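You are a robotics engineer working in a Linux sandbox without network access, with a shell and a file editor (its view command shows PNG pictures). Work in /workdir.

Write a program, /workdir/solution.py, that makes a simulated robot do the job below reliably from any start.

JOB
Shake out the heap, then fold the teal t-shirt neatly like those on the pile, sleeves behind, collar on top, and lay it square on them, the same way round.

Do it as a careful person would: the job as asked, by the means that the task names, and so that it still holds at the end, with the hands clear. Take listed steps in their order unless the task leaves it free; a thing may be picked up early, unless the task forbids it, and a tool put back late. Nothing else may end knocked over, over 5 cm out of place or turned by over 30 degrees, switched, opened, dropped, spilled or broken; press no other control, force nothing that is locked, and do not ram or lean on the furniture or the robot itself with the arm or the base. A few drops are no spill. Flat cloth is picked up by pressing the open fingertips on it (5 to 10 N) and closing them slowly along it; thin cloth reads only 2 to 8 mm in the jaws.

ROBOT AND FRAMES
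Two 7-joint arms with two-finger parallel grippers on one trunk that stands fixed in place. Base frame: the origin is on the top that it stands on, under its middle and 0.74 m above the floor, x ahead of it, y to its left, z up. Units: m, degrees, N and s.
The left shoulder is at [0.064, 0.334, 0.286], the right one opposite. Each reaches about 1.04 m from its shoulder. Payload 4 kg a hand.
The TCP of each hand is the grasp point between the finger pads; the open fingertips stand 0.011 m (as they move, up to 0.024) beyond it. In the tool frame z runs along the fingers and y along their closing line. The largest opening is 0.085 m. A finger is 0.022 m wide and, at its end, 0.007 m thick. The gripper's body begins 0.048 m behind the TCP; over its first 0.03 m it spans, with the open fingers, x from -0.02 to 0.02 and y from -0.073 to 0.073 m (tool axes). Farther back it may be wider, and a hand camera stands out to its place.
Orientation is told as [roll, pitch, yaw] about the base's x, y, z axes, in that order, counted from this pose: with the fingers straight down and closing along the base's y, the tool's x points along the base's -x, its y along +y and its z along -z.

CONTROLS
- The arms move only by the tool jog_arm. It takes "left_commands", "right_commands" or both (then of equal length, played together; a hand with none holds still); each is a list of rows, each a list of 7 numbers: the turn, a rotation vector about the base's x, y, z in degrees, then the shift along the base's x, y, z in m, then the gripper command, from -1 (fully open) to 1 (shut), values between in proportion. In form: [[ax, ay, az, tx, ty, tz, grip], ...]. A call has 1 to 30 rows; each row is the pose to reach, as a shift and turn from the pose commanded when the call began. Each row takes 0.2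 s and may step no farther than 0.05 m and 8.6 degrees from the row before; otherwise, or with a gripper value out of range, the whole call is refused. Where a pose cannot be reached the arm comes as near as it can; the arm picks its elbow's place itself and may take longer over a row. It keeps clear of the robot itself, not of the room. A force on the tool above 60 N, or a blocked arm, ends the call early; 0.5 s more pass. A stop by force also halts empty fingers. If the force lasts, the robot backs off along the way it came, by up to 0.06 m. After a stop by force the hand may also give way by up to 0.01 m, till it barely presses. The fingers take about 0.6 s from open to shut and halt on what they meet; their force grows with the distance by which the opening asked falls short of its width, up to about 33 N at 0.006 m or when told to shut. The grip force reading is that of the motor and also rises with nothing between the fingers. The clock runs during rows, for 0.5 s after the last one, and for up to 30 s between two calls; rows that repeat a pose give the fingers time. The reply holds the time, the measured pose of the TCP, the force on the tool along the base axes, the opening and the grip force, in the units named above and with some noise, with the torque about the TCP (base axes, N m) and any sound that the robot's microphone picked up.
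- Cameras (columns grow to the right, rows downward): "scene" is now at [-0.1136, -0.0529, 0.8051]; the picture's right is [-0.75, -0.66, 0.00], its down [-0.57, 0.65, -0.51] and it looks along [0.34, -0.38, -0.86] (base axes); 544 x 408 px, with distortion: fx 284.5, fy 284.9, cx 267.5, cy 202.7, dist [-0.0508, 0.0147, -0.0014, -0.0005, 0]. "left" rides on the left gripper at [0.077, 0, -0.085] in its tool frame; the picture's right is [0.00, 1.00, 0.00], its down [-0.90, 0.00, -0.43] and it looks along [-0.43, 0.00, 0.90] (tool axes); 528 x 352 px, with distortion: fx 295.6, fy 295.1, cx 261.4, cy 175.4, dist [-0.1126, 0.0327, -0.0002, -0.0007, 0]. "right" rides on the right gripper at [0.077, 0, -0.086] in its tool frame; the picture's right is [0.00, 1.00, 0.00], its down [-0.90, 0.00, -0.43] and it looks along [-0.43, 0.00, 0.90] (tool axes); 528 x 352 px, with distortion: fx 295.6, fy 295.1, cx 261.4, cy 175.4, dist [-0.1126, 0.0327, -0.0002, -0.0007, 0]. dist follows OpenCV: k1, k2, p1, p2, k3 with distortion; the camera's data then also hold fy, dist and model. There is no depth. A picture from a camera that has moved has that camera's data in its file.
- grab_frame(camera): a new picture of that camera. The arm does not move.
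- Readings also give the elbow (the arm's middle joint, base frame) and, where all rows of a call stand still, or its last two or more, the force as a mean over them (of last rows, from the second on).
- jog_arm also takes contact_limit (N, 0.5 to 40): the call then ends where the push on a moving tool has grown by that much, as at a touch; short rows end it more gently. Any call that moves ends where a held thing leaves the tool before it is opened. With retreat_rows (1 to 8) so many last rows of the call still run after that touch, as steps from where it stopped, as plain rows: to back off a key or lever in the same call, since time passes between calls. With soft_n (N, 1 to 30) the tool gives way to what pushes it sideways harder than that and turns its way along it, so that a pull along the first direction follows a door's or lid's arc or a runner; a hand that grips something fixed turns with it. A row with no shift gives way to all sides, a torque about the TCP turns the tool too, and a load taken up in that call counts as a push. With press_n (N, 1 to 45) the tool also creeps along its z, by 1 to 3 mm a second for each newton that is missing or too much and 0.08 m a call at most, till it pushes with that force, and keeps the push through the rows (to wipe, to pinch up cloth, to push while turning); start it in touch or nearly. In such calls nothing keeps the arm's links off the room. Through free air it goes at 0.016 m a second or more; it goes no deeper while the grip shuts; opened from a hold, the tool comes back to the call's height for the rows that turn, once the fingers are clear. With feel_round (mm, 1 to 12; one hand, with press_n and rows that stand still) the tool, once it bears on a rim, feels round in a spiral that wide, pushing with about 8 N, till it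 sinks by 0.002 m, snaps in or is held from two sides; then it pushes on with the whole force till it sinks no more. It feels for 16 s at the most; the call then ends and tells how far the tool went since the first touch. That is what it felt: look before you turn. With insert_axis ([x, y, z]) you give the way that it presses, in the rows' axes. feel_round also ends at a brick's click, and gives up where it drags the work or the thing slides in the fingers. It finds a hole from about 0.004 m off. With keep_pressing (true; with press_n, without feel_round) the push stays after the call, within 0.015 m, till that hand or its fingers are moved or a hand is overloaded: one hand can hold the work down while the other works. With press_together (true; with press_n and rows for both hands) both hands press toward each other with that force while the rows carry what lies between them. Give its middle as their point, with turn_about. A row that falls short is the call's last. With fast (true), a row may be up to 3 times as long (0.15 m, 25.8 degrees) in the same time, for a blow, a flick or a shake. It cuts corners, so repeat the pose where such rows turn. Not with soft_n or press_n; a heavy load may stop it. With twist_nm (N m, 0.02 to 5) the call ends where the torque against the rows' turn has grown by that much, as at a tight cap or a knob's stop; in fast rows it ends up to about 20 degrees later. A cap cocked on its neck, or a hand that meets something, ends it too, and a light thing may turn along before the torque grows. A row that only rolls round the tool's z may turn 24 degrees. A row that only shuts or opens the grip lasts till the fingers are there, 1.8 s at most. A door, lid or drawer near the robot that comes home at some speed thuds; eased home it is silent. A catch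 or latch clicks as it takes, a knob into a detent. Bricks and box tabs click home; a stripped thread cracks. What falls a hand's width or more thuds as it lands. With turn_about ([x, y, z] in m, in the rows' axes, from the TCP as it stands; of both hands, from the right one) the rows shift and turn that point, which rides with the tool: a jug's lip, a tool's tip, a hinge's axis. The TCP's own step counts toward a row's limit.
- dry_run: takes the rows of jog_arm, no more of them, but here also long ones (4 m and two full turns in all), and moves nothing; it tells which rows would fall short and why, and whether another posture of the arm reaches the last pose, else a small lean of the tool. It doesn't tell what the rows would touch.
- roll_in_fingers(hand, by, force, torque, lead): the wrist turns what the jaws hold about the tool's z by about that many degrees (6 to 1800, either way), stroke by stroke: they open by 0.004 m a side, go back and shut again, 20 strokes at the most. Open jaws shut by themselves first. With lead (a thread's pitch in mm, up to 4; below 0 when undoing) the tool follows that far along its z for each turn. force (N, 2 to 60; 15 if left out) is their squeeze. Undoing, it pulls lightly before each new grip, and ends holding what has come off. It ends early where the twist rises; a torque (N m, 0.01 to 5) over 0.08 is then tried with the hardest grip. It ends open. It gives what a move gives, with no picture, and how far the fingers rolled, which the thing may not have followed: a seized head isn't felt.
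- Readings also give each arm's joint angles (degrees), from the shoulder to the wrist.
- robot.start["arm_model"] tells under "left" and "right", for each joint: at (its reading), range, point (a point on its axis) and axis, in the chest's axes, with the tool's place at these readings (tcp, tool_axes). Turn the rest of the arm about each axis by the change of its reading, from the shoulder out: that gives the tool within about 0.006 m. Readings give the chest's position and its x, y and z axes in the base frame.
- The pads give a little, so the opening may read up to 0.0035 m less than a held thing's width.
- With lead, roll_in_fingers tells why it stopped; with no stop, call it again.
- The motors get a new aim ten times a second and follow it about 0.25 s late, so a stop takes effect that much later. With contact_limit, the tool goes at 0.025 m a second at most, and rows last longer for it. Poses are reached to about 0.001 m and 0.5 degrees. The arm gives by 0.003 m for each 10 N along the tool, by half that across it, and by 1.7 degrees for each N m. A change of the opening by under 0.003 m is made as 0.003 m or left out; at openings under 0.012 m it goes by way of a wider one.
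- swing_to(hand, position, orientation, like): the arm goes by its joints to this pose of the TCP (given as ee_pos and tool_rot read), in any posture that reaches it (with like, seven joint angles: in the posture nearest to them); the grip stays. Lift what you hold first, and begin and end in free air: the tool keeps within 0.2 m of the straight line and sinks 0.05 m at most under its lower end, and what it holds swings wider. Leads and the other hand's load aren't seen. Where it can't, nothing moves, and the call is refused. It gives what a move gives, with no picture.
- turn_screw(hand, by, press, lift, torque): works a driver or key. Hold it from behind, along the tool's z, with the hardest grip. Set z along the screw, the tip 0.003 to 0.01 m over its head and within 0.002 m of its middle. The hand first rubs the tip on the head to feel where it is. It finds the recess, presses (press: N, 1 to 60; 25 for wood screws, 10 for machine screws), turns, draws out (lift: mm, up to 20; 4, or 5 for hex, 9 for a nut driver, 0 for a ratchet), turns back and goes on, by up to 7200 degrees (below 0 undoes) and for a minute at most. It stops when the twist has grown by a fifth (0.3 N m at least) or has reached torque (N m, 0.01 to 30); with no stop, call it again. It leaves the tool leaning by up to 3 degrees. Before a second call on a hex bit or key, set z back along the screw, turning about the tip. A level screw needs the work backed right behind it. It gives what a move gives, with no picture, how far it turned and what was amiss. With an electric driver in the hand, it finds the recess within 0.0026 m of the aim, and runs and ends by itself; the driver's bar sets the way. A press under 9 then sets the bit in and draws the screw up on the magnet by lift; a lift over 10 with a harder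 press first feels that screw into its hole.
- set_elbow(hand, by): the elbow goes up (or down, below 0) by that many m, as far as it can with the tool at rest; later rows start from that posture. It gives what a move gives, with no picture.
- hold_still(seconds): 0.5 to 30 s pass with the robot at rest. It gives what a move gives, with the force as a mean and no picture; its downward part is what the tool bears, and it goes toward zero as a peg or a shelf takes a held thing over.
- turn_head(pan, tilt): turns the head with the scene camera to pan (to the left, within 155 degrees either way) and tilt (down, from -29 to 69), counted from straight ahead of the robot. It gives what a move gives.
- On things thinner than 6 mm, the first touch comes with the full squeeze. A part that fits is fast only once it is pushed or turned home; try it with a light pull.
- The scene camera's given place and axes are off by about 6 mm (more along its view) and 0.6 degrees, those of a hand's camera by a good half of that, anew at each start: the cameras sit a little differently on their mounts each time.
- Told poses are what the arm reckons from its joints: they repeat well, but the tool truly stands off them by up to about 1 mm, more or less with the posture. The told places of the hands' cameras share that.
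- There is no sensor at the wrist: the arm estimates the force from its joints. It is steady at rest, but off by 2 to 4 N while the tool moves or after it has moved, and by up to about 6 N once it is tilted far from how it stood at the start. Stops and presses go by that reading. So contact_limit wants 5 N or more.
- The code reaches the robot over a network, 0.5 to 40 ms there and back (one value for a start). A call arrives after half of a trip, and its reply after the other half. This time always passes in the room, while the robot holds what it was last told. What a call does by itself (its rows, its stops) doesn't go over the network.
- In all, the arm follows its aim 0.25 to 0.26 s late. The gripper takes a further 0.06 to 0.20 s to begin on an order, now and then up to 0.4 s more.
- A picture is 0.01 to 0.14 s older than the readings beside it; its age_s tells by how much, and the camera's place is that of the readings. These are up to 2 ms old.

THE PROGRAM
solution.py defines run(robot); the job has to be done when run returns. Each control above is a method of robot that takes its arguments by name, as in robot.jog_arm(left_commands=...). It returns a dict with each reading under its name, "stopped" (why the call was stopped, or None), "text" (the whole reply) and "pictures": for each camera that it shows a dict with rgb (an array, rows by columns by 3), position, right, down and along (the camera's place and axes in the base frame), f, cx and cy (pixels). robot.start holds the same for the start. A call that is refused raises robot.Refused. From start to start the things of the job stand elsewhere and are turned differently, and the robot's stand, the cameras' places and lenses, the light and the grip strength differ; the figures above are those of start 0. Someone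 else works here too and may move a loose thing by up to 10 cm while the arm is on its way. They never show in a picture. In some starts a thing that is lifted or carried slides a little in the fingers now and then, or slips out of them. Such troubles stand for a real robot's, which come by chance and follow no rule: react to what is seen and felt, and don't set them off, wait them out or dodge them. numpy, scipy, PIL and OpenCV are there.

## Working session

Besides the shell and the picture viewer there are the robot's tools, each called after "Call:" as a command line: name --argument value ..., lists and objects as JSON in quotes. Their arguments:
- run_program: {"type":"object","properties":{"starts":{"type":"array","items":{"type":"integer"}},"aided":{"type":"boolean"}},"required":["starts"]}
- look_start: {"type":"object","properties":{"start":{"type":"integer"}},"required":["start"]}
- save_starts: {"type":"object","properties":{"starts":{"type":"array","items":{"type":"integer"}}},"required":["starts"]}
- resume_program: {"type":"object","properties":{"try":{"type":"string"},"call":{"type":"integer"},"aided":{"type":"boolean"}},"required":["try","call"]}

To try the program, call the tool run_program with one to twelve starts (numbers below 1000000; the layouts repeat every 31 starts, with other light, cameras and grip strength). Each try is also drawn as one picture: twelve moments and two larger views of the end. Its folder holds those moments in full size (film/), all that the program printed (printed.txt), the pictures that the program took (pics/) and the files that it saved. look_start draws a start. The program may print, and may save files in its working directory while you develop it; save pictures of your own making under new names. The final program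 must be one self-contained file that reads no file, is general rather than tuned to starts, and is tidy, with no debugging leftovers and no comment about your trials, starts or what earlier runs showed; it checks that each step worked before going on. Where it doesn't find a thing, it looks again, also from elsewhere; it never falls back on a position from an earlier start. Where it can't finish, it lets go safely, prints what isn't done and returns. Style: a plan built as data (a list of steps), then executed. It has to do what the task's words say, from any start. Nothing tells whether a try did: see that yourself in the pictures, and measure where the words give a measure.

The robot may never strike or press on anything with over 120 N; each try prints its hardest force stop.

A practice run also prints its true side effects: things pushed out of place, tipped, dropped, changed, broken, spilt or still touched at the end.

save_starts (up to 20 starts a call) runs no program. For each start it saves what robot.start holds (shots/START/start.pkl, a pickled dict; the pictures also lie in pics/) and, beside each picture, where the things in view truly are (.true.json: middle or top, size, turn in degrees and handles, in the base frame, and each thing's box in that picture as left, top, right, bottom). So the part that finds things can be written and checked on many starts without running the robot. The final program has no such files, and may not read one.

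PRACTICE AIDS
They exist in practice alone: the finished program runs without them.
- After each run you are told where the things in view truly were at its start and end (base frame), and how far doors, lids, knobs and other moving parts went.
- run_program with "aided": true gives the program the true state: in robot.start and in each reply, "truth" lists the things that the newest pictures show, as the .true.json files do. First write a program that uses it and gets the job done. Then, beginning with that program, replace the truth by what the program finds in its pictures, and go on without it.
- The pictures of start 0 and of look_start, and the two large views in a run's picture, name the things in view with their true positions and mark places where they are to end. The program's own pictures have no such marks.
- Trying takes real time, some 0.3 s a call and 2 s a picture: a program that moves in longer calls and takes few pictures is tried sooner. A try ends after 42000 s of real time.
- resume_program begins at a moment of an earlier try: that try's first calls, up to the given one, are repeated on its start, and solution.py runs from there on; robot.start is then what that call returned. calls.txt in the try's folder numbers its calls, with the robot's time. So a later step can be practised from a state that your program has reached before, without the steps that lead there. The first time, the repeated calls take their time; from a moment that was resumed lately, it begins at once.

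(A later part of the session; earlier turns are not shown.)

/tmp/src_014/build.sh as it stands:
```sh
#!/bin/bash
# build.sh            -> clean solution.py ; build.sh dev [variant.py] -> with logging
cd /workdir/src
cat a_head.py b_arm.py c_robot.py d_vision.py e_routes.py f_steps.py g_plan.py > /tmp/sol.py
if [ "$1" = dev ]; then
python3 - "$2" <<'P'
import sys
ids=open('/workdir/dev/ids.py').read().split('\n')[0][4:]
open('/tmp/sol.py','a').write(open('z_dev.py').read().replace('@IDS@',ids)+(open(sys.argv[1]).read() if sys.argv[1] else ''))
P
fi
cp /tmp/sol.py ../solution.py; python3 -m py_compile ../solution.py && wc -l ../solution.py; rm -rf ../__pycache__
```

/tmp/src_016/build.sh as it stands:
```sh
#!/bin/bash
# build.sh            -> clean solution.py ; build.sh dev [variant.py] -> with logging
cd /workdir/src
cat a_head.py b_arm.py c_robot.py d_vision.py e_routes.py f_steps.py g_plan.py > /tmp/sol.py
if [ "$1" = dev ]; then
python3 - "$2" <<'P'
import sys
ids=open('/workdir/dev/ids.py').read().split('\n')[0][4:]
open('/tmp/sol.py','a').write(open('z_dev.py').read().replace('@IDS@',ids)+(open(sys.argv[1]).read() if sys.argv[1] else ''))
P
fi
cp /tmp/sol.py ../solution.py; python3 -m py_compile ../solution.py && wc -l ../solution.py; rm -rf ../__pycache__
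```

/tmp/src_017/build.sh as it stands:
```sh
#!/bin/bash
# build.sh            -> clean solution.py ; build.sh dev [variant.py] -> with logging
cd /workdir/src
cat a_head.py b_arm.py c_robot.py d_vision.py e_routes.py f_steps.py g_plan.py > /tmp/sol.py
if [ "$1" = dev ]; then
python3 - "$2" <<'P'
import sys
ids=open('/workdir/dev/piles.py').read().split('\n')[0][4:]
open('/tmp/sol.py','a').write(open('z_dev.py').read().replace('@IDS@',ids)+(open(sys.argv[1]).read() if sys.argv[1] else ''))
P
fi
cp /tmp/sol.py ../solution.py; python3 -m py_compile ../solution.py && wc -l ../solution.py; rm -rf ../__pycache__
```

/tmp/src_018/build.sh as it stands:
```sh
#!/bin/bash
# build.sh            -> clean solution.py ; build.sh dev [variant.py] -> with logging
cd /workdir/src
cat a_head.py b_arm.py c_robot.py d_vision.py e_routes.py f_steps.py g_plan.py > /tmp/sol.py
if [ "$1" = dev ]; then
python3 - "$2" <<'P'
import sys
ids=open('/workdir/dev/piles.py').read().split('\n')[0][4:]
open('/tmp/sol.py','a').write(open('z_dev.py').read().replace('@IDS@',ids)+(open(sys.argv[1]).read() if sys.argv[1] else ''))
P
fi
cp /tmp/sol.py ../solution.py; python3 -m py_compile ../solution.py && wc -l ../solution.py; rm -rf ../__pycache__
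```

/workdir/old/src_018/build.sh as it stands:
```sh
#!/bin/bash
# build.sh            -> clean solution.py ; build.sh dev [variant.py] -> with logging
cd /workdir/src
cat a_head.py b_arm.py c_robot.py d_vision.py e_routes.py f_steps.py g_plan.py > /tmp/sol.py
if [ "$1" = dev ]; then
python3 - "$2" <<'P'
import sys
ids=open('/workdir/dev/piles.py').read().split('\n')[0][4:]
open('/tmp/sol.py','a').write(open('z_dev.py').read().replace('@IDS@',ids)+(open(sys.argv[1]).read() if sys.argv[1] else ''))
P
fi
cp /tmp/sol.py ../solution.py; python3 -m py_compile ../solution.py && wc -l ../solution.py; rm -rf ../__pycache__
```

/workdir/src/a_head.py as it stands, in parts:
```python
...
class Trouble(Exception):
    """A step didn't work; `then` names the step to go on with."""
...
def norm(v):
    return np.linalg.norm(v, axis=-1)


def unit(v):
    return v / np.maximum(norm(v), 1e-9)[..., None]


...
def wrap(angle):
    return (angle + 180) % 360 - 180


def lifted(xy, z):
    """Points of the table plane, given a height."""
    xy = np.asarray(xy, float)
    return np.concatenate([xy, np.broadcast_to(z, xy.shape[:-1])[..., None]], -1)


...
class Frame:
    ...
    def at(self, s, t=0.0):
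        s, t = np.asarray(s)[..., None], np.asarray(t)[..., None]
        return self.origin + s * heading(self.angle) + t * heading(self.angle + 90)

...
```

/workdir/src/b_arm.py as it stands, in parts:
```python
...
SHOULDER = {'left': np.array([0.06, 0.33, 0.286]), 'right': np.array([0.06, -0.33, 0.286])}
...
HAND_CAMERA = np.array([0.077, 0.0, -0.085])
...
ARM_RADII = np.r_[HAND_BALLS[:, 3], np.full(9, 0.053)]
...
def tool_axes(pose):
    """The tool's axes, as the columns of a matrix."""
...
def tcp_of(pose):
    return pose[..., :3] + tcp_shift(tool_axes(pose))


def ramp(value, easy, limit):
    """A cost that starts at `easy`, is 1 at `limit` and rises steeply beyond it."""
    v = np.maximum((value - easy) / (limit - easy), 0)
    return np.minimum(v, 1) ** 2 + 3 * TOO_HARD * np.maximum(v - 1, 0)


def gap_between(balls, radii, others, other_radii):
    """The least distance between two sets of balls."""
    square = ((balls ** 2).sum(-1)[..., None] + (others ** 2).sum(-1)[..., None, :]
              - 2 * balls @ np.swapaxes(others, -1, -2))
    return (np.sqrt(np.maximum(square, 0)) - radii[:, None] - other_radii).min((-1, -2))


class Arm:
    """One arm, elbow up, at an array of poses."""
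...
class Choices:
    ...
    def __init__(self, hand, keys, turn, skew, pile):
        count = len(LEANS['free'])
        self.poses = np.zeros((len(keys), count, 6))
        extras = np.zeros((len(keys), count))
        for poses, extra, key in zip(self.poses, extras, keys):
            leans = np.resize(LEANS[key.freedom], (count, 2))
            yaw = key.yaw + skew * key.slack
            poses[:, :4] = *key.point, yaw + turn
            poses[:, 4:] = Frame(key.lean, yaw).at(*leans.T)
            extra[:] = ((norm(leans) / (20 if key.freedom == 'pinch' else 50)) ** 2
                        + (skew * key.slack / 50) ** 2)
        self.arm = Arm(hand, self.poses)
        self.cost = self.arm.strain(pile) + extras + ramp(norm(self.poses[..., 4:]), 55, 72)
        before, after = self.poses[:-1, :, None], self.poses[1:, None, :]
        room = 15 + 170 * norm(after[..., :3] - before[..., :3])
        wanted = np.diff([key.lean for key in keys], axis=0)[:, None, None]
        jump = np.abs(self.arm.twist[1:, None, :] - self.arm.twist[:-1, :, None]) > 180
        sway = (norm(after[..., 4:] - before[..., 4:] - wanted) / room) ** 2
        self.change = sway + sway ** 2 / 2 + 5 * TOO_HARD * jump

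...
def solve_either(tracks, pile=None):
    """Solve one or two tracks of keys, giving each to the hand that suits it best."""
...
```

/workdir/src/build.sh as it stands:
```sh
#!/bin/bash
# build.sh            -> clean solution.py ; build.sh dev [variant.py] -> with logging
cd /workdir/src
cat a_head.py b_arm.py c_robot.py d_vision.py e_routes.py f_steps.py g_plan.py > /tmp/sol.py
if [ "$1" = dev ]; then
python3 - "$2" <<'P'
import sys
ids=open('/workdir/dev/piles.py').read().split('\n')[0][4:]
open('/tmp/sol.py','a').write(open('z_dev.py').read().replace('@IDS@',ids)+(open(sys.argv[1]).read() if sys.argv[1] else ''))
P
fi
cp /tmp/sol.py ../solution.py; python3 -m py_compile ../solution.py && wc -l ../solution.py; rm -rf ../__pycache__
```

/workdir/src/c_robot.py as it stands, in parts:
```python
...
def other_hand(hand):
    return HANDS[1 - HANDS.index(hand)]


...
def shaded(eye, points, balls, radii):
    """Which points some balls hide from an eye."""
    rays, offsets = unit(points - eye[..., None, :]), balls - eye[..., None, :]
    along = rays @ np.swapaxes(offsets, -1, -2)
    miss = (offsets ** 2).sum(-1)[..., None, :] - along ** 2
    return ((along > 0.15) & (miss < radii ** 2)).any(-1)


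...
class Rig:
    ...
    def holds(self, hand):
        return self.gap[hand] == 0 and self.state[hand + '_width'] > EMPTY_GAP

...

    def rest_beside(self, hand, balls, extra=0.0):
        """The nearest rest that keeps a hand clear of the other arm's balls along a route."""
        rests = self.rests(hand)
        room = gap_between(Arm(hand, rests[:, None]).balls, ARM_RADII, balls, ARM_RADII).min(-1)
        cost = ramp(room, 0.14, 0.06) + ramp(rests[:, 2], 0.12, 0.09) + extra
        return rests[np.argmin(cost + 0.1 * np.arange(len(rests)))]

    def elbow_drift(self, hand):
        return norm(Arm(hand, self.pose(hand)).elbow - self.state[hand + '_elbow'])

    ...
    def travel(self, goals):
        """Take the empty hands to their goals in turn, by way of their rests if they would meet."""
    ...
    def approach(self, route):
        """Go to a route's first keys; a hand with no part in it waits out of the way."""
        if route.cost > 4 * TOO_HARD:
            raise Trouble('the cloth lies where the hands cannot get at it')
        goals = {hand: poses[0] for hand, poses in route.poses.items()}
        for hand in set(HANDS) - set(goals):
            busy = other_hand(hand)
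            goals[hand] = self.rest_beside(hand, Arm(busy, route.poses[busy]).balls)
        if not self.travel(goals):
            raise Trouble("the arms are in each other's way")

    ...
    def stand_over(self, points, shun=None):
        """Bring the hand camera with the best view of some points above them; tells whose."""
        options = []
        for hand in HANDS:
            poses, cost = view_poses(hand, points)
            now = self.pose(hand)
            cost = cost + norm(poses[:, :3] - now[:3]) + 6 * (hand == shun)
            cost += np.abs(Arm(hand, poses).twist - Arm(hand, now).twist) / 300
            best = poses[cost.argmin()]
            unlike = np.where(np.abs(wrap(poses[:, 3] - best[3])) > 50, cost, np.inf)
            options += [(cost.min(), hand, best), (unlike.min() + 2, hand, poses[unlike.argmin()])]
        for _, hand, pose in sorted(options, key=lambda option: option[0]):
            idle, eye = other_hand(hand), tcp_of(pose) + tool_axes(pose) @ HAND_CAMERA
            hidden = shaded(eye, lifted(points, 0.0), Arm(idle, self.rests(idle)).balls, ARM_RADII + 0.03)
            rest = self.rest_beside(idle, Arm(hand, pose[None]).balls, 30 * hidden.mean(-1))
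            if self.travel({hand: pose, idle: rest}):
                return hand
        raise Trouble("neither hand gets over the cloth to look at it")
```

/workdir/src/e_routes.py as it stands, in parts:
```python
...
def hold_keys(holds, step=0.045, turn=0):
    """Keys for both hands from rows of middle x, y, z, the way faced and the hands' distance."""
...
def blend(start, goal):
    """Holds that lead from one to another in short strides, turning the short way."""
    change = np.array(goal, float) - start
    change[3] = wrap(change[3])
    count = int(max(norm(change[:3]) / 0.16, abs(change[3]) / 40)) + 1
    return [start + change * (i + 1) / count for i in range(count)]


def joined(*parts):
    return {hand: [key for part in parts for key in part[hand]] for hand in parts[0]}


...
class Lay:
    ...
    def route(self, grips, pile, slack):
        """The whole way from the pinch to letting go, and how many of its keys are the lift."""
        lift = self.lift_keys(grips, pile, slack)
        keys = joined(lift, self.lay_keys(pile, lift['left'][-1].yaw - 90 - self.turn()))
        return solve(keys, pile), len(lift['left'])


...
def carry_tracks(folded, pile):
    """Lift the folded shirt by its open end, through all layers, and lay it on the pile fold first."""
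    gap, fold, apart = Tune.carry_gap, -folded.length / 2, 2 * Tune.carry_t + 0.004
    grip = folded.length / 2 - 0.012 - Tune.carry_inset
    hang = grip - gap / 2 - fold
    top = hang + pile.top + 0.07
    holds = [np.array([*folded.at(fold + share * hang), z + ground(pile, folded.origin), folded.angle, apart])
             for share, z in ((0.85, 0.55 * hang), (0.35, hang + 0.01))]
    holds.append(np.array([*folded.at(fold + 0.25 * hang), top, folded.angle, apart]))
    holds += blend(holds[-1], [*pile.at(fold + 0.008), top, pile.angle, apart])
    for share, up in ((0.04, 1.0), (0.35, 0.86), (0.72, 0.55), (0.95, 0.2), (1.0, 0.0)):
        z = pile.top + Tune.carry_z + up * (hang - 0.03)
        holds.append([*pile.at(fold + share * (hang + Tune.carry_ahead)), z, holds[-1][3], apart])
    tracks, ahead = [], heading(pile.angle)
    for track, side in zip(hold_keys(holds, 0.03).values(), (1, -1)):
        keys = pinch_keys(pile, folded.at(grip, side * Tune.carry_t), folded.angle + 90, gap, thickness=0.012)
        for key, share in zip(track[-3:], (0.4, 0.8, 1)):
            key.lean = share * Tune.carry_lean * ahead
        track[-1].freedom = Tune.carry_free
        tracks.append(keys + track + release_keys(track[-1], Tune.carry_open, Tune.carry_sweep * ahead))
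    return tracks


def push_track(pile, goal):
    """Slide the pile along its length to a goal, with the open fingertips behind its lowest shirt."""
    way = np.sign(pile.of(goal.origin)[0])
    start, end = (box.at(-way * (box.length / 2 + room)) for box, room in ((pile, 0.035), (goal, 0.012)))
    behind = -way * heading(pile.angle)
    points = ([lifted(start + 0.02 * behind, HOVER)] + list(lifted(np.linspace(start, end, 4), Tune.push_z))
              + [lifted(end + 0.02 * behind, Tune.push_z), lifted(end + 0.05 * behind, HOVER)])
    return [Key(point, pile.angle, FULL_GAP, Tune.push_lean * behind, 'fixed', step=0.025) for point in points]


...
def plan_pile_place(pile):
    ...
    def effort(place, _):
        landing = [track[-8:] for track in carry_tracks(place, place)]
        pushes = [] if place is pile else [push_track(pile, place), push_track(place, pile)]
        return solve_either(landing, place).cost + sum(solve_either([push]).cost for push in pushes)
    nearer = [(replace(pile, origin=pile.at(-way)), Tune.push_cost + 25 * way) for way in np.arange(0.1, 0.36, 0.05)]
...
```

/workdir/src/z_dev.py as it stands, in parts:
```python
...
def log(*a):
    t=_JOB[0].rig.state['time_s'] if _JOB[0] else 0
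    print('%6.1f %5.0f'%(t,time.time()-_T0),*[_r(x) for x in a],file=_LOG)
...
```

```bash
cd /workdir/src; OMP_NUM_THREADS=1 OPENBLAS_NUM_THREADS=1 timeout 570 python3 t_mock.py 15 19 28 29 30 2 3 4 6 11 16 18 21 26 7 8 9 10 12 13 17 20 22 23 24 25 27
```

```text
15 t 327.0 routes 0.1 9.0 3.8 0.0 0.1 15.9 0.1 29.7 0.0 
      MOCK strain l,r,crowd ([7.4, 0.0, 0.0], 4, 5, 'half', 'span 0.26 bend 29 twist 67 rad 0.26 body 0.050 own 0.148 low 0.038') 
      MOCK strain l,r,crowd ([7.4, 0.0, 0.0], 0, 4, 'half', 'span 0.26 bend 29 twist 67 rad 0.26 body 0.050 own 0.148 low 0.038')
19 t 344.8 routes 0.9 1.9 3.8 0.2 0.4 8.9 21.7 44.2 0.0 
      MOCK strain l,r,crowd ([0.0, 0.0, 32.8], 0, 1, 'fetch', 'span 0.67 bend 64 twist 21 rad 0.58 body 0.050 own 0.555 low 0.354') 
      MOCK strain l,r,crowd ([0.0, 19.3, 0.0], 13, 22, 'fetch', 'span 0.25 bend 24 twist -56 rad 0.25 body 0.050 own 0.133 low 0.040')
28 t 329.3 routes 0.0 13.4 12.0 0.8 0.3 7.2 0.0 22.2 0.0
29 t 328.6 routes 0.2 3.2 5.0 1.5 3.2 12.0 1.1 40.2 0.0 
      MOCK strain l,r,crowd ([0.0, 11.6, 0.2], 10, 26, 'stack', 'span 0.26 bend 56 twist 7 rad 0.24 body 0.056 own 0.102 low 0.153')
30 t 298.7 routes 0.0 16.5 14.1 0.8 1.0 6.5 18.0 
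      MOCK strain l,r,crowd ([0.0, 0.4, 9.0], 5, 24, 'shake', 'span 0.62 bend 70 twist 140 rad 0.58 body 0.048 own 0.420 low 0.208')
2 t 263.7 routes 0.0 4.0 27.2 0.0 0.0 10.9
3 t 223.2 routes 0.0 12.6 22.5 0.0 0.0 101.3 101.4 101.4 
     OUBLE the cloth lies where the hands cannot get at it -> None l w0.0220 g0 z0.270 F[0.0, 0.0, 0.0] r w0.0850 g0 z0.455 F[0.0, 0.0, 0.0] 
     OUBLE the cloth lies where the hands cannot get at it -> None l w0.0350 g0 z0.270 F[0.0, 0.0, 0.0] r w0.0850 g0 z0.455 F[0.0, 0.0, 0.0] 
     OUBLE the cloth lies where the hands cannot get at it -> None l w0.0350 g0 z0.270 F[0.0, 0.0, 0.0] r w0.0850 g0 z0.455 F[0.0, 0.0, 0.0]
4 t 249.8 routes 0.0 3.4 18.7 0.8 0.7 11.7
6 t 272.2 routes 0.0 10.5 17.6 0.7 0.7 9.8
11 t 244.4 routes 0.0 11.1 27.5 0.0 0.2 17.2 
      MOCK strain l,r,crowd ([0.0, 0.0, 4.2], 14, 19, 'left side', 'span 0.48 bend 68 twist 0 rad 0.38 body 0.058 own 0.276 low 0.302') 
      MOCK strain l,r,crowd ([0.1, 4.1, 0.4], 1, 5, 'half', 'span 0.37 bend 42 twist -66 rad 0.34 body 0.011 own 0.214 low 0.167')
16 t 259.8 routes 0.0 13.1 21.6 0.7 0.6 8.7 
      MOCK strain l,r,crowd ([0.1, 0.0, 4.4], 4, 5, 'spread', 'span 0.65 bend 63 twist -122 rad 0.65 body 0.036 own 0.532 low 0.062') 
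      MOCK strain l,r,crowd ([0.1, 0.0, 4.4], 0, 5, 'spread', 'span 0.65 bend 63 twist -122 rad 0.65 body 0.036 own 0.532 low 0.062')
18 t 263.6 routes 0.0 13.3 18.2 0.0 0.0 10.2
21 t 245.3 routes 0.0 7.4 18.9 0.7 0.7 14.2 
      MOCK strain l,r,crowd ([0.2, 4.4, 0.4], 3, 5, 'half', 'span 0.32 bend 21 twist -40 rad 0.31 body 0.010 own 0.202 low 0.097')
26 t 265.3 routes 0.0 12.3 25.3 0.0 0.0 16.8
7 t 296.5 routes 0.0 1.1 7.3 0.1 0.2 8.4 15.2
8 t 288.7 routes 0.0 2.5 7.0 0.0 0.1 9.4 14.2
9 t 293.5 routes 0.0 3.2 7.7 0.7 0.9 14.2 10.7
10 t 296.3 routes 0.0 1.2 7.9 0.1 0.8 6.7 15.9
12 t 294.5 routes 0.0 2.7 7.4 0.0 0.1 10.7 13.9
13 t 297.2 routes 0.0 4.6 7.8 0.1 0.2 14.7 14.1 
      MOCK strain l,r,crowd ([0.0, 4.8, 0.0], 0, 1, 'half', 'span 0.72 bend 90 twist -86 rad 0.70 body 0.032 own 0.578 low 0.178') 
      MOCK strain l,r,crowd ([0.0, 4.8, 0.0], 0, 1, 'half', 'span 0.72 bend 90 twist -86 rad 0.70 body 0.032 own 0.578 low 0.178')
17 t 303.6 routes 0.0 1.2 7.6 0.5 1.0 6.7 13.3
20 t 297.1 routes 0.0 2.9 8.2 0.1 0.2 10.8 14.9
22 t 298.0 routes 0.0 3.8 7.5 0.1 0.3 10.1 14.4
23 t 289.9 routes 0.0 1.5 8.5 0.0 0.7 7.7 15.0
24 t 296.1 routes 0.0 3.5 7.5 0.1 0.1 8.5 15.1
25 t 295.3 routes 0.0 2.5 7.8 0.1 0.3 7.4 14.7
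27 t 304.0 routes 0.0 2.2 6.6 0.1 0.3 11.6 15.0
```

```bash
cd /workdir/src; KEYS=stack OMP_NUM_THREADS=1 OPENBLAS_NUM_THREADS=1 python3 t_mock.py 0 19 | cut -c1-150; grep -h "lays\|pile \[" /tmp/mock/0/log.txt /tmp/mock/19/log.txt | cut -c1-250; grep -A12 "STEP fetch" /tmp/mock/19/log.txt | cut -c1-200
```

```text
0 t 335.7 routes 0.0 10.6 10.6 1.8 1.1 14.6 0.0 30.2 0.0 
      MOCK key r [0.2, -0.03, 0.17] [218.0, -9.0, -7.0] 0.7 span 0.33 bend 33 twist 147 rad 0.27 body 0.059 own 0.144 low 0.200 
      MOCK key r [0.2, -0.03, 0.04] [218.0, -9.0, -7.0] 1.0 span 0.28 bend 7 twist 147 rad 0.27 body 0.054 own 0.188 low 0.072 
      MOCK key r [0.23, -0.08, 0.08] [218.0, -22.0, 3.0] 0.5 span 0.29 bend 27 twist 139 rad 0.27 body 0.055 own 0.156 low 0.100 
      MOCK key r [0.28, -0.13, 0.16] [218.0, -32.0, 13.0] 0.3 span 0.30 bend 48 twist 135 rad 0.27 body 0.057 own 0.104 low 0.161 
      MOCK key r [0.29, -0.15, 0.26] [218.0, -46.0, 19.0] 0.0 span 0.32 bend 72 twist 117 rad 0.28 body 0.054 own 0.083 low 0.244 
      MOCK key r [0.34, -0.28, 0.26] [248.0, -19.0, -46.0] 0.0 span 0.31 bend 71 twist -57 rad 0.26 body 0.059 own 0.127 low 0.223 
      MOCK key r [0.39, -0.39, 0.26] [278.0, -13.0, -18.0] 0.0 span 0.40 bend 60 twist -51 rad 0.31 body 0.059 own 0.200 low 0.280 
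      MOCK key r [0.45, -0.49, 0.26] [308.0, -9.0, -7.0] 0.0 span 0.48 bend 62 twist -22 rad 0.39 body 0.058 own 0.300 low 0.287 
      MOCK key r [0.45, -0.49, 0.21] [308.0, -9.0, -7.0] 0.0 span 0.45 bend 53 twist -22 rad 0.39 body 0.057 own 0.294 low 0.234 
      MOCK key r [0.41, -0.52, 0.19] [308.0, -9.0, -7.0] 0.0 span 0.43 bend 51 twist -15 rad 0.38 body 0.057 own 0.273 low 0.217 
      MOCK key r [0.36, -0.55, 0.16] [308.0, -15.0, -12.0] 0.0 span 0.40 bend 46 twist 1 rad 0.36 body 0.056 own 0.250 low 0.172 
      MOCK key r [0.34, -0.58, 0.11] [308.0, -21.0, -17.0] 0.0 span 0.39 bend 45 twist 14 rad 0.37 body 0.054 own 0.248 low 0.121 
      MOCK key r [0.33, -0.58, 0.09] [308.0, -24.0, -19.0] 0.0 span 0.39 bend 46 twist 19 rad 0.38 body 0.052 own 0.252 low 0.092 
      MOCK key r [0.33, -0.58, 0.09] [308.0, -24.0, -19.0] 0.0 span 0.39 bend 46 twist 19 rad 0.38 body 0.052 own 0.252 low 0.092 
      MOCK key r [0.31, -0.6, 0.09] [308.0, -24.0, -19.0] 0.0 span 0.40 bend 48 twist 24 rad 0.39 body 0.052 own 0.257 low 0.092 
      MOCK key r [0.31, -0.6, 0.23] [308.0, -24.0, -19.0] 0.0 span 0.44 bend 68 twist 24 rad 0.39 body 0.057 own 0.252 low 0.232 
      MOCK key l [0.3, 0.05, 0.17] [218.0, 14.0, 11.0] 0.0 span 0.43 bend 55 twist -109 rad 0.39 body 0.056 own 0.244 low 0.198 
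      MOCK key l [0.3, 0.05, 0.04] [218.0, 9.0, 7.0] 0.0 span 0.38 bend 30 twist -104 rad 0.38 body 0.052 own 0.263 low 0.072 
      MOCK key l [0.34, 0.01, 0.08] [218.0, 9.0, 7.0] 0.0 span 0.45 bend 42 twist -101 rad 0.43 body 0.052 own 0.314 low 0.114 
      MOCK key l [0.39, -0.05, 0.16] [218.0, 9.0, 7.0] 0.0 span 0.54 bend 60 twist -100 rad 0.51 body 0.052 own 0.375 low 0.192 
      MOCK key l [0.4, -0.06, 0.26] [218.0, 9.0, 7.0] 0.0 span 0.59 bend 77 twist -99 rad 0.52 body 0.053 own 0.387 low 0.294 
      MOCK key l [0.39, -0.15, 0.26] [248.0, 4.0, 10.0] 0.0 span 0.62 bend 73 twist -61 rad 0.55 body 0.052 own 0.450 low 0.294 
      MOCK key l [0.37, -0.26, 0.26] [278.0, -3.0, 22.0] 0.0 span 0.61 bend 56 twist -23 rad 0.55 body 0.051 own 0.498 low 0.289 
      MOCK key l [0.36, -0.38, 0.26] [308.0, -5.0, 35.0] 0.0 span 0.64 bend 43 twist 14 rad 0.59 body 0.048 own 0.561 low 0.271 
      MOCK key l [0.36, -0.38, 0.21] [308.0, -5.0, 35.0] 0.0 span 0.62 bend 36 twist 14 rad 0.59 body 0.046 own 0.553 low 0.218 
      MOCK key l [0.33, -0.41, 0.19] [308.0, -5.0, 35.0] 0.0 span 0.62 bend 34 twist 17 rad 0.60 body 0.045 own 0.564 low 0.201 
      MOCK key l [0.28, -0.45, 0.16] [308.0, 7.0, 28.0] 0.3 span 0.69 bend 56 twist 19 rad 0.68 body 0.037 own 0.612 low 0.165 
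      MOCK key l [0.25, -0.47, 0.11] [308.0, 6.0, 37.0] 0.0 span 0.65 bend 34 twist 23 rad 0.64 body 0.038 own 0.600 low 0.114 
      MOCK key l [0.25, -0.47, 0.09] [308.0, 3.0, 34.0] 0.0 span 0.65 bend 33 twist 24 rad 0.65 body 0.036 own 0.607 low 0.094 
      MOCK key l [0.25, -0.47, 0.09] [308.0, 3.0, 34.0] 0.0 span 0.65 bend 33 twist 24 rad 0.65 body 0.036 own 0.607 low 0.094 
      MOCK key l [0.22, -0.49, 0.09] [308.0, 3.0, 34.0] 0.0 span 0.67 bend 35 twist 26 rad 0.66 body 0.035 own 0.619 low 0.094 
      MOCK key l [0.22, -0.49, 0.23] [308.0, 3.0, 34.0] 0.3 span 0.69 bend 52 twist 26 rad 0.66 body 0.040 own 0.622 low 0.234 
      MOCK strain l,r,crowd ([0.0, 95.1, 0.0], 19, 23, 'stack', 'span 0.25 bend 37 twist -178 rad 0.11 body 0.056 own 0.050 low 0.267') 
      MOCK strain l,r,crowd ([0.0, 56.7, 0.0], 0, 23, 'stack', 'span 0.25 bend 38 twist -122 rad 0.10 body 0.056 own 0.068 low 0.260')
19 t 346.2 routes 0.9 1.9 3.8 0.2 0.4 8.9 21.7 44.2 0.0 
      MOCK strain l,r,crowd ([0.0, 0.0, 32.8], 0, 1, 'fetch', 'span 0.67 bend 64 twist 21 rad 0.58 body 0.050 own 0.555 low 0.354') 
      MOCK strain l,r,crowd ([0.0, 19.3, 0.0], 13, 22, 'fetch', 'span 0.25 bend 24 twist -56 rad 0.25 body 0.050 own 0.133 low 0.040') 
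      MOCK key l [0.55, -0.14, 0.17] [81.0, 3.0, 18.0] 0.0 span 0.66 bend 67 twist 118 rad 0.63 body 0.043 own 0.526 low 0.198 
      MOCK key l [0.55, -0.14, 0.04] [81.0, 3.0, 18.0] 0.0 span 0.63 bend 52 twist 118 rad 0.63 body 0.038 own 0.539 low 0.070 
      MOCK key l [0.51, -0.11, 0.08] [81.0, 3.0, 22.0] 0.0 span 0.57 bend 46 twist 116 rad 0.56 body 0.045 own 0.472 low 0.108 
      MOCK key l [0.45, -0.06, 0.16] [81.0, 3.0, 22.0] 0.0 span 0.52 bend 48 twist 116 rad 0.49 body 0.052 own 0.393 low 0.186 
      MOCK key l [0.44, -0.05, 0.26] [81.0, 3.0, 22.0] 0.0 span 0.54 bend 61 twist 115 rad 0.47 body 0.055 own 0.375 low 0.289 
      MOCK key l [0.46, -0.16, 0.26] [48.0, 7.0, 34.0] 0.0 span 0.58 bend 59 twist 87 rad 0.53 body 0.052 own 0.461 low 0.266 
      MOCK key l [0.45, -0.27, 0.26] [14.0, 9.0, 34.0] 0.0 span 0.65 bend 64 twist 63 rad 0.61 body 0.046 own 0.545 low 0.263 
      MOCK key l [0.42, -0.38, 0.26] [-19.0, 16.0, 47.0] 0.1 span 0.67 bend 60 twist 40 rad 0.65 body 0.041 own 0.595 low 0.240 
      MOCK key l [0.43, -0.38, 0.21] [-19.0, 16.0, 47.0] 0.0 span 0.66 bend 56 twist 40 rad 0.65 body 0.039 own 0.591 low 0.187 
      MOCK key l [0.39, -0.42, 0.19] [-19.0, 16.0, 47.0] 0.0 span 0.66 bend 52 twist 44 rad 0.65 body 0.038 own 0.596 low 0.170 
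      MOCK key l [0.35, -0.45, 0.16] [-19.0, 10.0, 42.0] 0.0 span 0.66 bend 44 twist 49 rad 0.66 body 0.037 own 0.610 low 0.142 
      MOCK key l [0.32, -0.48, 0.11] [-19.0, 4.0, 37.0] 0.1 span 0.68 bend 40 twist 52 rad 0.67 body 0.035 own 0.627 low 0.109 
      MOCK key l [0.31, -0.48, 0.09] [-19.0, 1.0, 34.0] 0.2 span 0.68 bend 39 twist 53 rad 0.68 body 0.033 own 0.634 low 0.089 
      MOCK key l [0.31, -0.48, 0.09] [-19.0, 1.0, 34.0] 0.2 span 0.68 bend 39 twist 53 rad 0.68 body 0.033 own 0.634 low 0.089 
      MOCK key l [0.29, -0.5, 0.09] [-19.0, 1.0, 34.0] 0.4 span 0.69 bend 41 twist 55 rad 0.69 body 0.032 own 0.645 low 0.089 
      MOCK key l [0.29, -0.5, 0.23] [-19.0, 1.0, 34.0] 3.2 span 0.72 bend 60 twist 55 rad 0.69 body 0.036 own 0.648 low 0.229 
      MOCK key r [0.47, -0.25, 0.17] [51.0, -8.0, -9.0] 0.0 span 0.41 bend 40 twist 45 rad 0.37 body 0.057 own 0.276 low 0.200 
      MOCK key r [0.47, -0.25, 0.04] [51.0, -8.0, -9.0] 0.0 span 0.37 bend 18 twist 45 rad 0.37 body 0.052 own 0.279 low 0.072 
      MOCK key r [0.42, -0.21, 0.08] [51.0, -7.0, -9.0] 0.0 span 0.35 bend 20 twist 38 rad 0.33 body 0.055 own 0.237 low 0.114 
      MOCK key r [0.37, -0.16, 0.16] [51.0, -7.0, -9.0] 0.0 span 0.34 bend 32 twist 27 rad 0.29 body 0.058 own 0.201 low 0.191 
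      MOCK key r [0.35, -0.15, 0.26] [51.0, -7.0, -9.0] 0.0 span 0.40 bend 54 twist 24 rad 0.29 body 0.059 own 0.216 low 0.294 
      MOCK key r [0.33, -0.2, 0.26] [18.0, -5.0, -10.0] 0.0 span 0.38 bend 56 twist -0 rad 0.25 body 0.059 own 0.175 low 0.289 
      MOCK key r [0.32, -0.24, 0.26] [-16.0, -6.0, -21.0] 0.0 span 0.35 bend 59 twist -10 rad 0.23 body 0.059 own 0.148 low 0.276 
      MOCK key r [0.33, -0.28, 0.26] [-49.0, -11.0, -33.0] 0.0 span 0.34 bend 66 twist -15 rad 0.25 body 0.059 own 0.140 low 0.263 
      MOCK key r [0.34, -0.28, 0.21] [-49.0, -11.0, -33.0] 0.0 span 0.31 bend 56 twist -15 rad 0.25 body 0.059 own 0.138 low 0.210 
      MOCK key r [0.3, -0.31, 0.19] [-49.0, -11.0, -33.0] 0.1 span 0.29 bend 57 twist -2 rad 0.24 body 0.059 own 0.107 low 0.194 
      MOCK key r [0.26, -0.35, 0.16] [-49.0, -17.0, -38.0] 1.0 span 0.26 bend 55 twist 24 rad 0.25 body 0.057 own 0.082 low 0.146 
      MOCK key r [0.23, -0.37, 0.11] [-49.0, -23.0, -44.0] 0.6 span 0.27 bend 52 twist 41 rad 0.27 body 0.051 own 0.094 low 0.093 
      MOCK key r [0.22, -0.38, 0.09] [-49.0, -26.0, -46.0] 0.3 span 0.28 bend 50 twist 47 rad 0.28 body 0.047 own 0.110 low 0.063 
      MOCK key r [0.22, -0.38, 0.09] [-49.0, -26.0, -46.0] 0.3 span 0.28 bend 50 twist 47 rad 0.28 body 0.047 own 0.110 low 0.063 
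      MOCK key r [0.2, -0.4, 0.09] [-49.0, -26.0, -46.0] 0.0 span 0.30 bend 53 twist 50 rad 0.30 body 0.047 own 0.114 low 0.063 
      MOCK key r [0.2, -0.4, 0.23] [-49.0, -26.0, -46.0] 0.1 span 0.32 bend 79 twist 50 rad 0.30 body 0.057 own 0.068 low 0.203
  37.1     1    pile [0.242, -0.563] -142.011 0.226 0.184 0.042
  37.1    27    lays {True: ([0.137, 0.091], -42.011, True, False, 70.199), False: ([0.526, -0.341], 127.989, False, False, 29.18), 'shaken': ([0.262, -0.166], 47.989, True, False, 11.156)} place [0.321, -0.501]
 245.8    29    pile [0.242, -0.563] -141.901 0.226 0.184 0.042
 261.6    29    pile [0.322, -0.5] -141.916 0.226 0.185 0.042
  37.1     1    pile [0.224, -0.469] -139.07 0.226 0.185 0.042
  37.1    33    lays {True: ([0.165, 0.088], -39.07, True, False, 29.665), False: ([0.641, -0.187], 160.93, False, False, 23.379), 'shaken': ([0.248, -0.13], 20.93, True, False, 10.613)} place [0.3, -0.404]
 254.4    35    pile [0.224, -0.469] -138.794 0.226 0.185 0.042
 275.1    36    pile [0.301, -0.403] -138.792 0.226 0.185 0.042
 243.7    35 STEP fetch after call 87
 253.7    35    MOCK strain l,r,crowd ([0.0, 0.0, 32.8], 0, 1, 'fetch', 'span 0.67 bend 64 twist 21 rad 0.58 body 0.050 own 0.555 low 0.354')
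 254.4    35    look v09_fetch.png left eye [0.21, -0.4, 0.44]
 254.4    35    box [0.224, -0.469] -138.794 0.226 0.185 sticks 0.0
 254.4    35    pile [0.224, -0.469] -138.794 0.226 0.185 0.042
 254.4    35    route 21.7 r at [0.113, -0.567] yaw -139 lean 25/25
 264.5    36    MOCK strain l,r,crowd ([0.0, 19.3, 0.0], 13, 22, 'fetch', 'span 0.25 bend 24 twist -56 rad 0.25 body 0.050 own 0.133 low 0.040')
 275.1    36    look v10_fetch.png right eye [0.3, -0.403, 0.5]
 275.1    36    box [0.301, -0.403] -138.792 0.226 0.185 sticks 0.0
 275.1    36    pile [0.301, -0.403] -138.792 0.226 0.185 0.042
 275.1    36 STEP size after call 97
 280.9    36    look v11_size.png right eye [0.464, -0.155, 0.44]
 280.9    36    box [0.455, -0.148] -39.053 0.226 0.184 sticks 0.0
```

```bash
cd /workdir/src; python3 - <<'E'
p='b_arm.py'; s=open(p).read()
s=s.replace("self.arm.twist[:-1, :, None]) > 180","self.arm.twist[:-1, :, None]) > 110")
open(p,'w').write(s)
p='c_robot.py'; s=open(p).read()
old=s[s.index("    def rest_beside(self"):s.index("    def elbow_drift")]
s=s.replace(old,'''    def rest_beside(self, hand, balls, extra=0.0):
        """The nearest rest that keeps a hand clear of the other arm's balls, and its cost."""
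        rests = self.rests(hand)
        room = gap_between(Arm(hand, rests[:, None]).balls, ARM_RADII, balls, ARM_RADII).min(-1)
        cost = ramp(room, 0.14, 0.06) + ramp(rests[:, 2], 0.12, 0.09) + extra + 0.1 * np.arange(len(rests))
        return rests[cost.argmin()], cost.min()

''')
s=s.replace("self.rest_beside(hand, Arm(busy, route.poses[busy]).balls)","self.rest_beside(hand, Arm(busy, route.poses[busy]).balls)[0]")
old=s[s.index("            best = poses[cost.argmin()]\n"):s.index("""        raise Trouble("neither hand gets over""")]
s=s.replace(old,'''            idle, unlike = other_hand(hand), np.abs(wrap(poses[:, 3] - poses[cost.argmin(), 3])) > 50
            for i in (cost.argmin(), np.where(unlike, cost, np.inf).argmin()):
                eye = tcp_of(poses[i]) + tool_axes(poses[i]) @ HAND_CAMERA
                hidden = shaded(eye, lifted(points, 0.0), Arm(idle, self.rests(idle)).balls, ARM_RADII + 0.03)
                rest, more = self.rest_beside(idle, Arm(hand, poses[i, None]).balls, 30 * hidden.mean(-1))
                options.append((cost[i] + more, hand, {hand: poses[i], idle: rest}))
        for _, hand, goals in sorted(options, key=lambda option: option[0]):
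            if self.travel(goals):
                return hand
''')
open(p,'w').write(s)
p='e_routes.py'; s=open(p).read()
s=s.replace("Tune.push_lean * behind, 'fixed'","Tune.push_lean * behind, 'pinch'")
s=s.replace('''    holds += blend(holds[-1], [*pile.at(fold + 0.008), top, pile.angle, apart])
''','''    across = blend(holds[-1], [*pile.at(fold + 0.008), top, pile.angle, apart])
    holds += [clear_of_shoulders(hold) for hold in across[:-1]] + across[-1:]
''')
s=s.replace('''def joined(*parts):''','''def clear_of_shoulders(hold, room=0.36):
    """A hold, moved out till neither hand is close to its own shoulder."""
    hold = np.array(hold)
    for hand, (key,) in hold_keys([hold]).items():
        out = key.point[:2] - SHOULDER[hand][:2]
        hold[:2] += max(room - norm(out), 0) * unit(out)
    return hold


def joined(*parts):''')
s=s.replace("return solve_either(landing, place).cost + sum(","return 2 * solve_either(landing, place).cost + sum(")
open(p,'w').write(s)
E
./build.sh dev v0.py; OMP_NUM_THREADS=1 OPENBLAS_NUM_THREADS=1 python3 t_mock.py 0 19 15 28 29 30 5 9 14 3 | cut -c1-170;  for s in 0 19 15 28 29 30 5 9 14 3; do grep -h "lays" /tmp/mock/$s/log.txt | cut -c15-250; grep -A6 "STEP stack" /tmp/mock/$s/log.txt | grep route | cut -c15-200; done
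```

```text
1734 ../solution.py
Giving up, as the cloth lies where the hands cannot get at it. Not done: fold it in half, collar on top; have the pile within reach of both hands; see that it has the pil
0 t 335.8 routes 0.0 10.6 13.5 3.9 0.6 8.8 0.0 23.1 0.0
19 t 335.8 routes 0.9 1.9 3.6 0.0 0.2 8.9 5.9 40.8 0.0
15 t 327.7 routes 0.1 9.0 3.8 0.0 0.1 15.9 0.1 29.6 0.0 
      MOCK strain l,r,crowd ([7.4, 0.0, 0.0], 4, 5, 'half', 'span 0.26 bend 29 twist 67 rad 0.26 body 0.050 own 0.148 low 0.038') 
      MOCK strain l,r,crowd ([7.4, 0.0, 0.0], 0, 4, 'half', 'span 0.26 bend 29 twist 67 rad 0.26 body 0.050 own 0.148 low 0.038')
28 t 331.6 routes 0.0 13.4 12.0 0.8 0.3 7.2 0.0 20.3 0.2
29 t 329.1 routes 0.2 3.2 5.0 1.5 3.2 12.0 0.6 40.4 0.0 
      MOCK strain l,r,crowd ([0.0, 11.6, 0.2], 10, 26, 'stack', 'span 0.26 bend 56 twist 7 rad 0.24 body 0.056 own 0.102 low 0.153')
30 t 299.6 routes 0.0 16.5 14.1 0.8 1.0 6.5 18.0 
      MOCK strain l,r,crowd ([0.0, 0.4, 9.0], 5, 24, 'shake', 'span 0.62 bend 70 twist 140 rad 0.58 body 0.048 own 0.420 low 0.208')
5 t 294.3 routes 0.0 3.9 6.7 0.1 0.3 11.3 15.1
9 t 293.3 routes 0.0 3.2 7.7 0.7 0.9 14.2 10.7
14 t 302.0 routes 0.0 8.7 5.0 0.2 0.3 10.6 13.1
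3 t 222.8 routes 0.0 12.6 22.5 0.0 0.0 101.3 101.4 101.4 
     OUBLE the cloth lies where the hands cannot get at it -> None l w0.0220 g0 z0.270 F[0.0, 0.0, 0.0] r w0.0850 g0 z0.455 F[0.0, 0.0, 0.0] 
     OUBLE the cloth lies where the hands cannot get at it -> None l w0.0350 g0 z0.270 F[0.0, 0.0, 0.0] r w0.0850 g0 z0.455 F[0.0, 0.0, 0.0] 
     OUBLE the cloth lies where the hands cannot get at it -> None l w0.0350 g0 z0.270 F[0.0, 0.0, 0.0] r w0.0850 g0 z0.455 F[0.0, 0.0, 0.0]
  lays {True: ([0.08, -0.03], -12.011, True, False, 90.787), False: ([0.608, -0.252], 157.989, False, False, 28.673), 'shaken': ([0.262, -0.166], 47.989, True, False, 15.057)} place [0.439, -0.409]
  route 23.1 r at [0.168, -0.145] yaw 278 lean 12/31 l at [0.218, -0.023] yaw 248 lean 30/35
  lays {True: ([0.182, 0.129], -39.07, True, False, 28.733), False: ([0.6, -0.17], 160.93, False, False, 23.062), 'shaken': ([0.248, -0.13], 20.93, True, False, 9.726)} place [0.337, -0.371]
  route 40.8 l at [0.57, -0.102] yaw 81 lean 12/50 r at [0.487, -0.204] yaw 36 lean 18/51
  lays {True: ([0.141, 0.11], -32.827, True, False, 23.652), False: ([0.605, -0.165], 157.173, False, False, 22.836), 'shaken': ([0.249, -0.126], 17.173, True, False, 6.645)} place [0.369, -0.347]
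  route 29.6 l at [0.552, -0.077] yaw 57 lean 12/37 r at [0.481, -0.187] yaw 42 lean 18/55
  lays {True: ([0.17, -0.208], 37.864, True, False, 38.846), False: ([0.609, -0.2], 157.864, False, False, 21.285), 'shaken': ([0.264, -0.104], 47.864, True, False, 13.019)} place [0.488, -0.334]
  route 20.3 r at [0.17, -0.093] yaw 278 lean 0/20 l at [0.22, 0.03] yaw 248 lean 24/35
  lays {True: ([0.121, -0.217], 27.177, True, False, 32.121), False: ([0.602, -0.199], 157.177, False, False, 24.444), 'shaken': ([0.219, -0.171], 27.177, True, False, 11.301)} place [0.354, -0.378]
  route 40.4 l at [0.49, 0.046] yaw 117 lean 18/50 r at [0.55, -0.072] yaw 102 lean 12/66
  lays {True: ([0.153, 0.018], -3.723, True, False, 37.819), False: ([0.632, 0.113], -163.723, False, False, 19.345), 'shaken': ([0.264, 0.105], -43.723, True, False, 12.421)} place [0.333, -0.431]
  route 18.0 r at [0.221, -0.076] yaw -59 lean 18/27 l at [0.184, 0.051] yaw -89 lean 6/35
  lays {True: ([0.156, -0.118], 40.141, True, False, 23.545), False: ([0.635, 0.244], -149.859, False, False, 18.947), 'shaken': ([0.216, -0.017], 20.141, True, False, 8.617)} place [0.596, -0.237]
  route 15.1 r at [0.281, -0.038] yaw -60 lean 24/35 l at [0.215, 0.076] yaw -60 lean 0/34
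  lays {True: ([0.086, 0.054], 15.081, True, False, 31.315), False: ([0.528, 0.339], -134.919, False, False, 21.257), 'shaken': ([0.274, 0.126], -54.919, True, False, 12.424)} place [0.451, -0.22]
  route 10.7 r at [0.259, -0.025] yaw -45 lean 6/31 l at [0.165, 0.069] yaw 150 lean 0/22
  lays {True: ([0.151, 0.132], -30.877, True, False, 14.405), False: ([0.591, 0.165], -140.877, False, False, 20.649), 'shaken': ([0.306, -0.15], 59.123, True, False, 8.393)} place [0.474, 0.387]
  route 13.1 l at [0.568, -0.041] yaw 59 lean 6/20 r at [0.501, -0.154] yaw 59 lean 24/44
  lays {True: ([0.077, 0.155], -40.157, True, True, 37.916), False: ([0.368, -0.194], 113.843, False, False, 181.371), 'shaken': ([0.404, 0.126], -126.157, False, False, 24.964)} place [0.319, -0.059]
```

```bash
cd /workdir/src; cat > v8.py <<'E'
_V={2:dict(pile_stations=(0.075,0.185)),
    4:dict(pile_stations=(0.11,),pile_crease=-0.02,least_out=0.19),
    6:dict(pile_crease=-0.022),
    16:dict(pile_stations=(0.14,),pile_crease=-0.02,side_pull=0.02,least_out=0.19),
    18:dict(pile_stations=(0.075,0.185),pile_crease=-0.02,least_out=0.165),
    21:dict(pile_stations=(0.185,),side_pull=0.0),
    13:dict(carry_lean=10,carry_z=0.04,carry_open=0.04,carry_sweep=0.035)}
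def variant(s):
    d=_V.get(s,{})
    for k,x in d.items(): setattr(Tune,k,x)
    log('variant',s,d)
MOST_SETBACKS=1
E
./build.sh dev v8.py
```

```text
1746 ../solution.py
```

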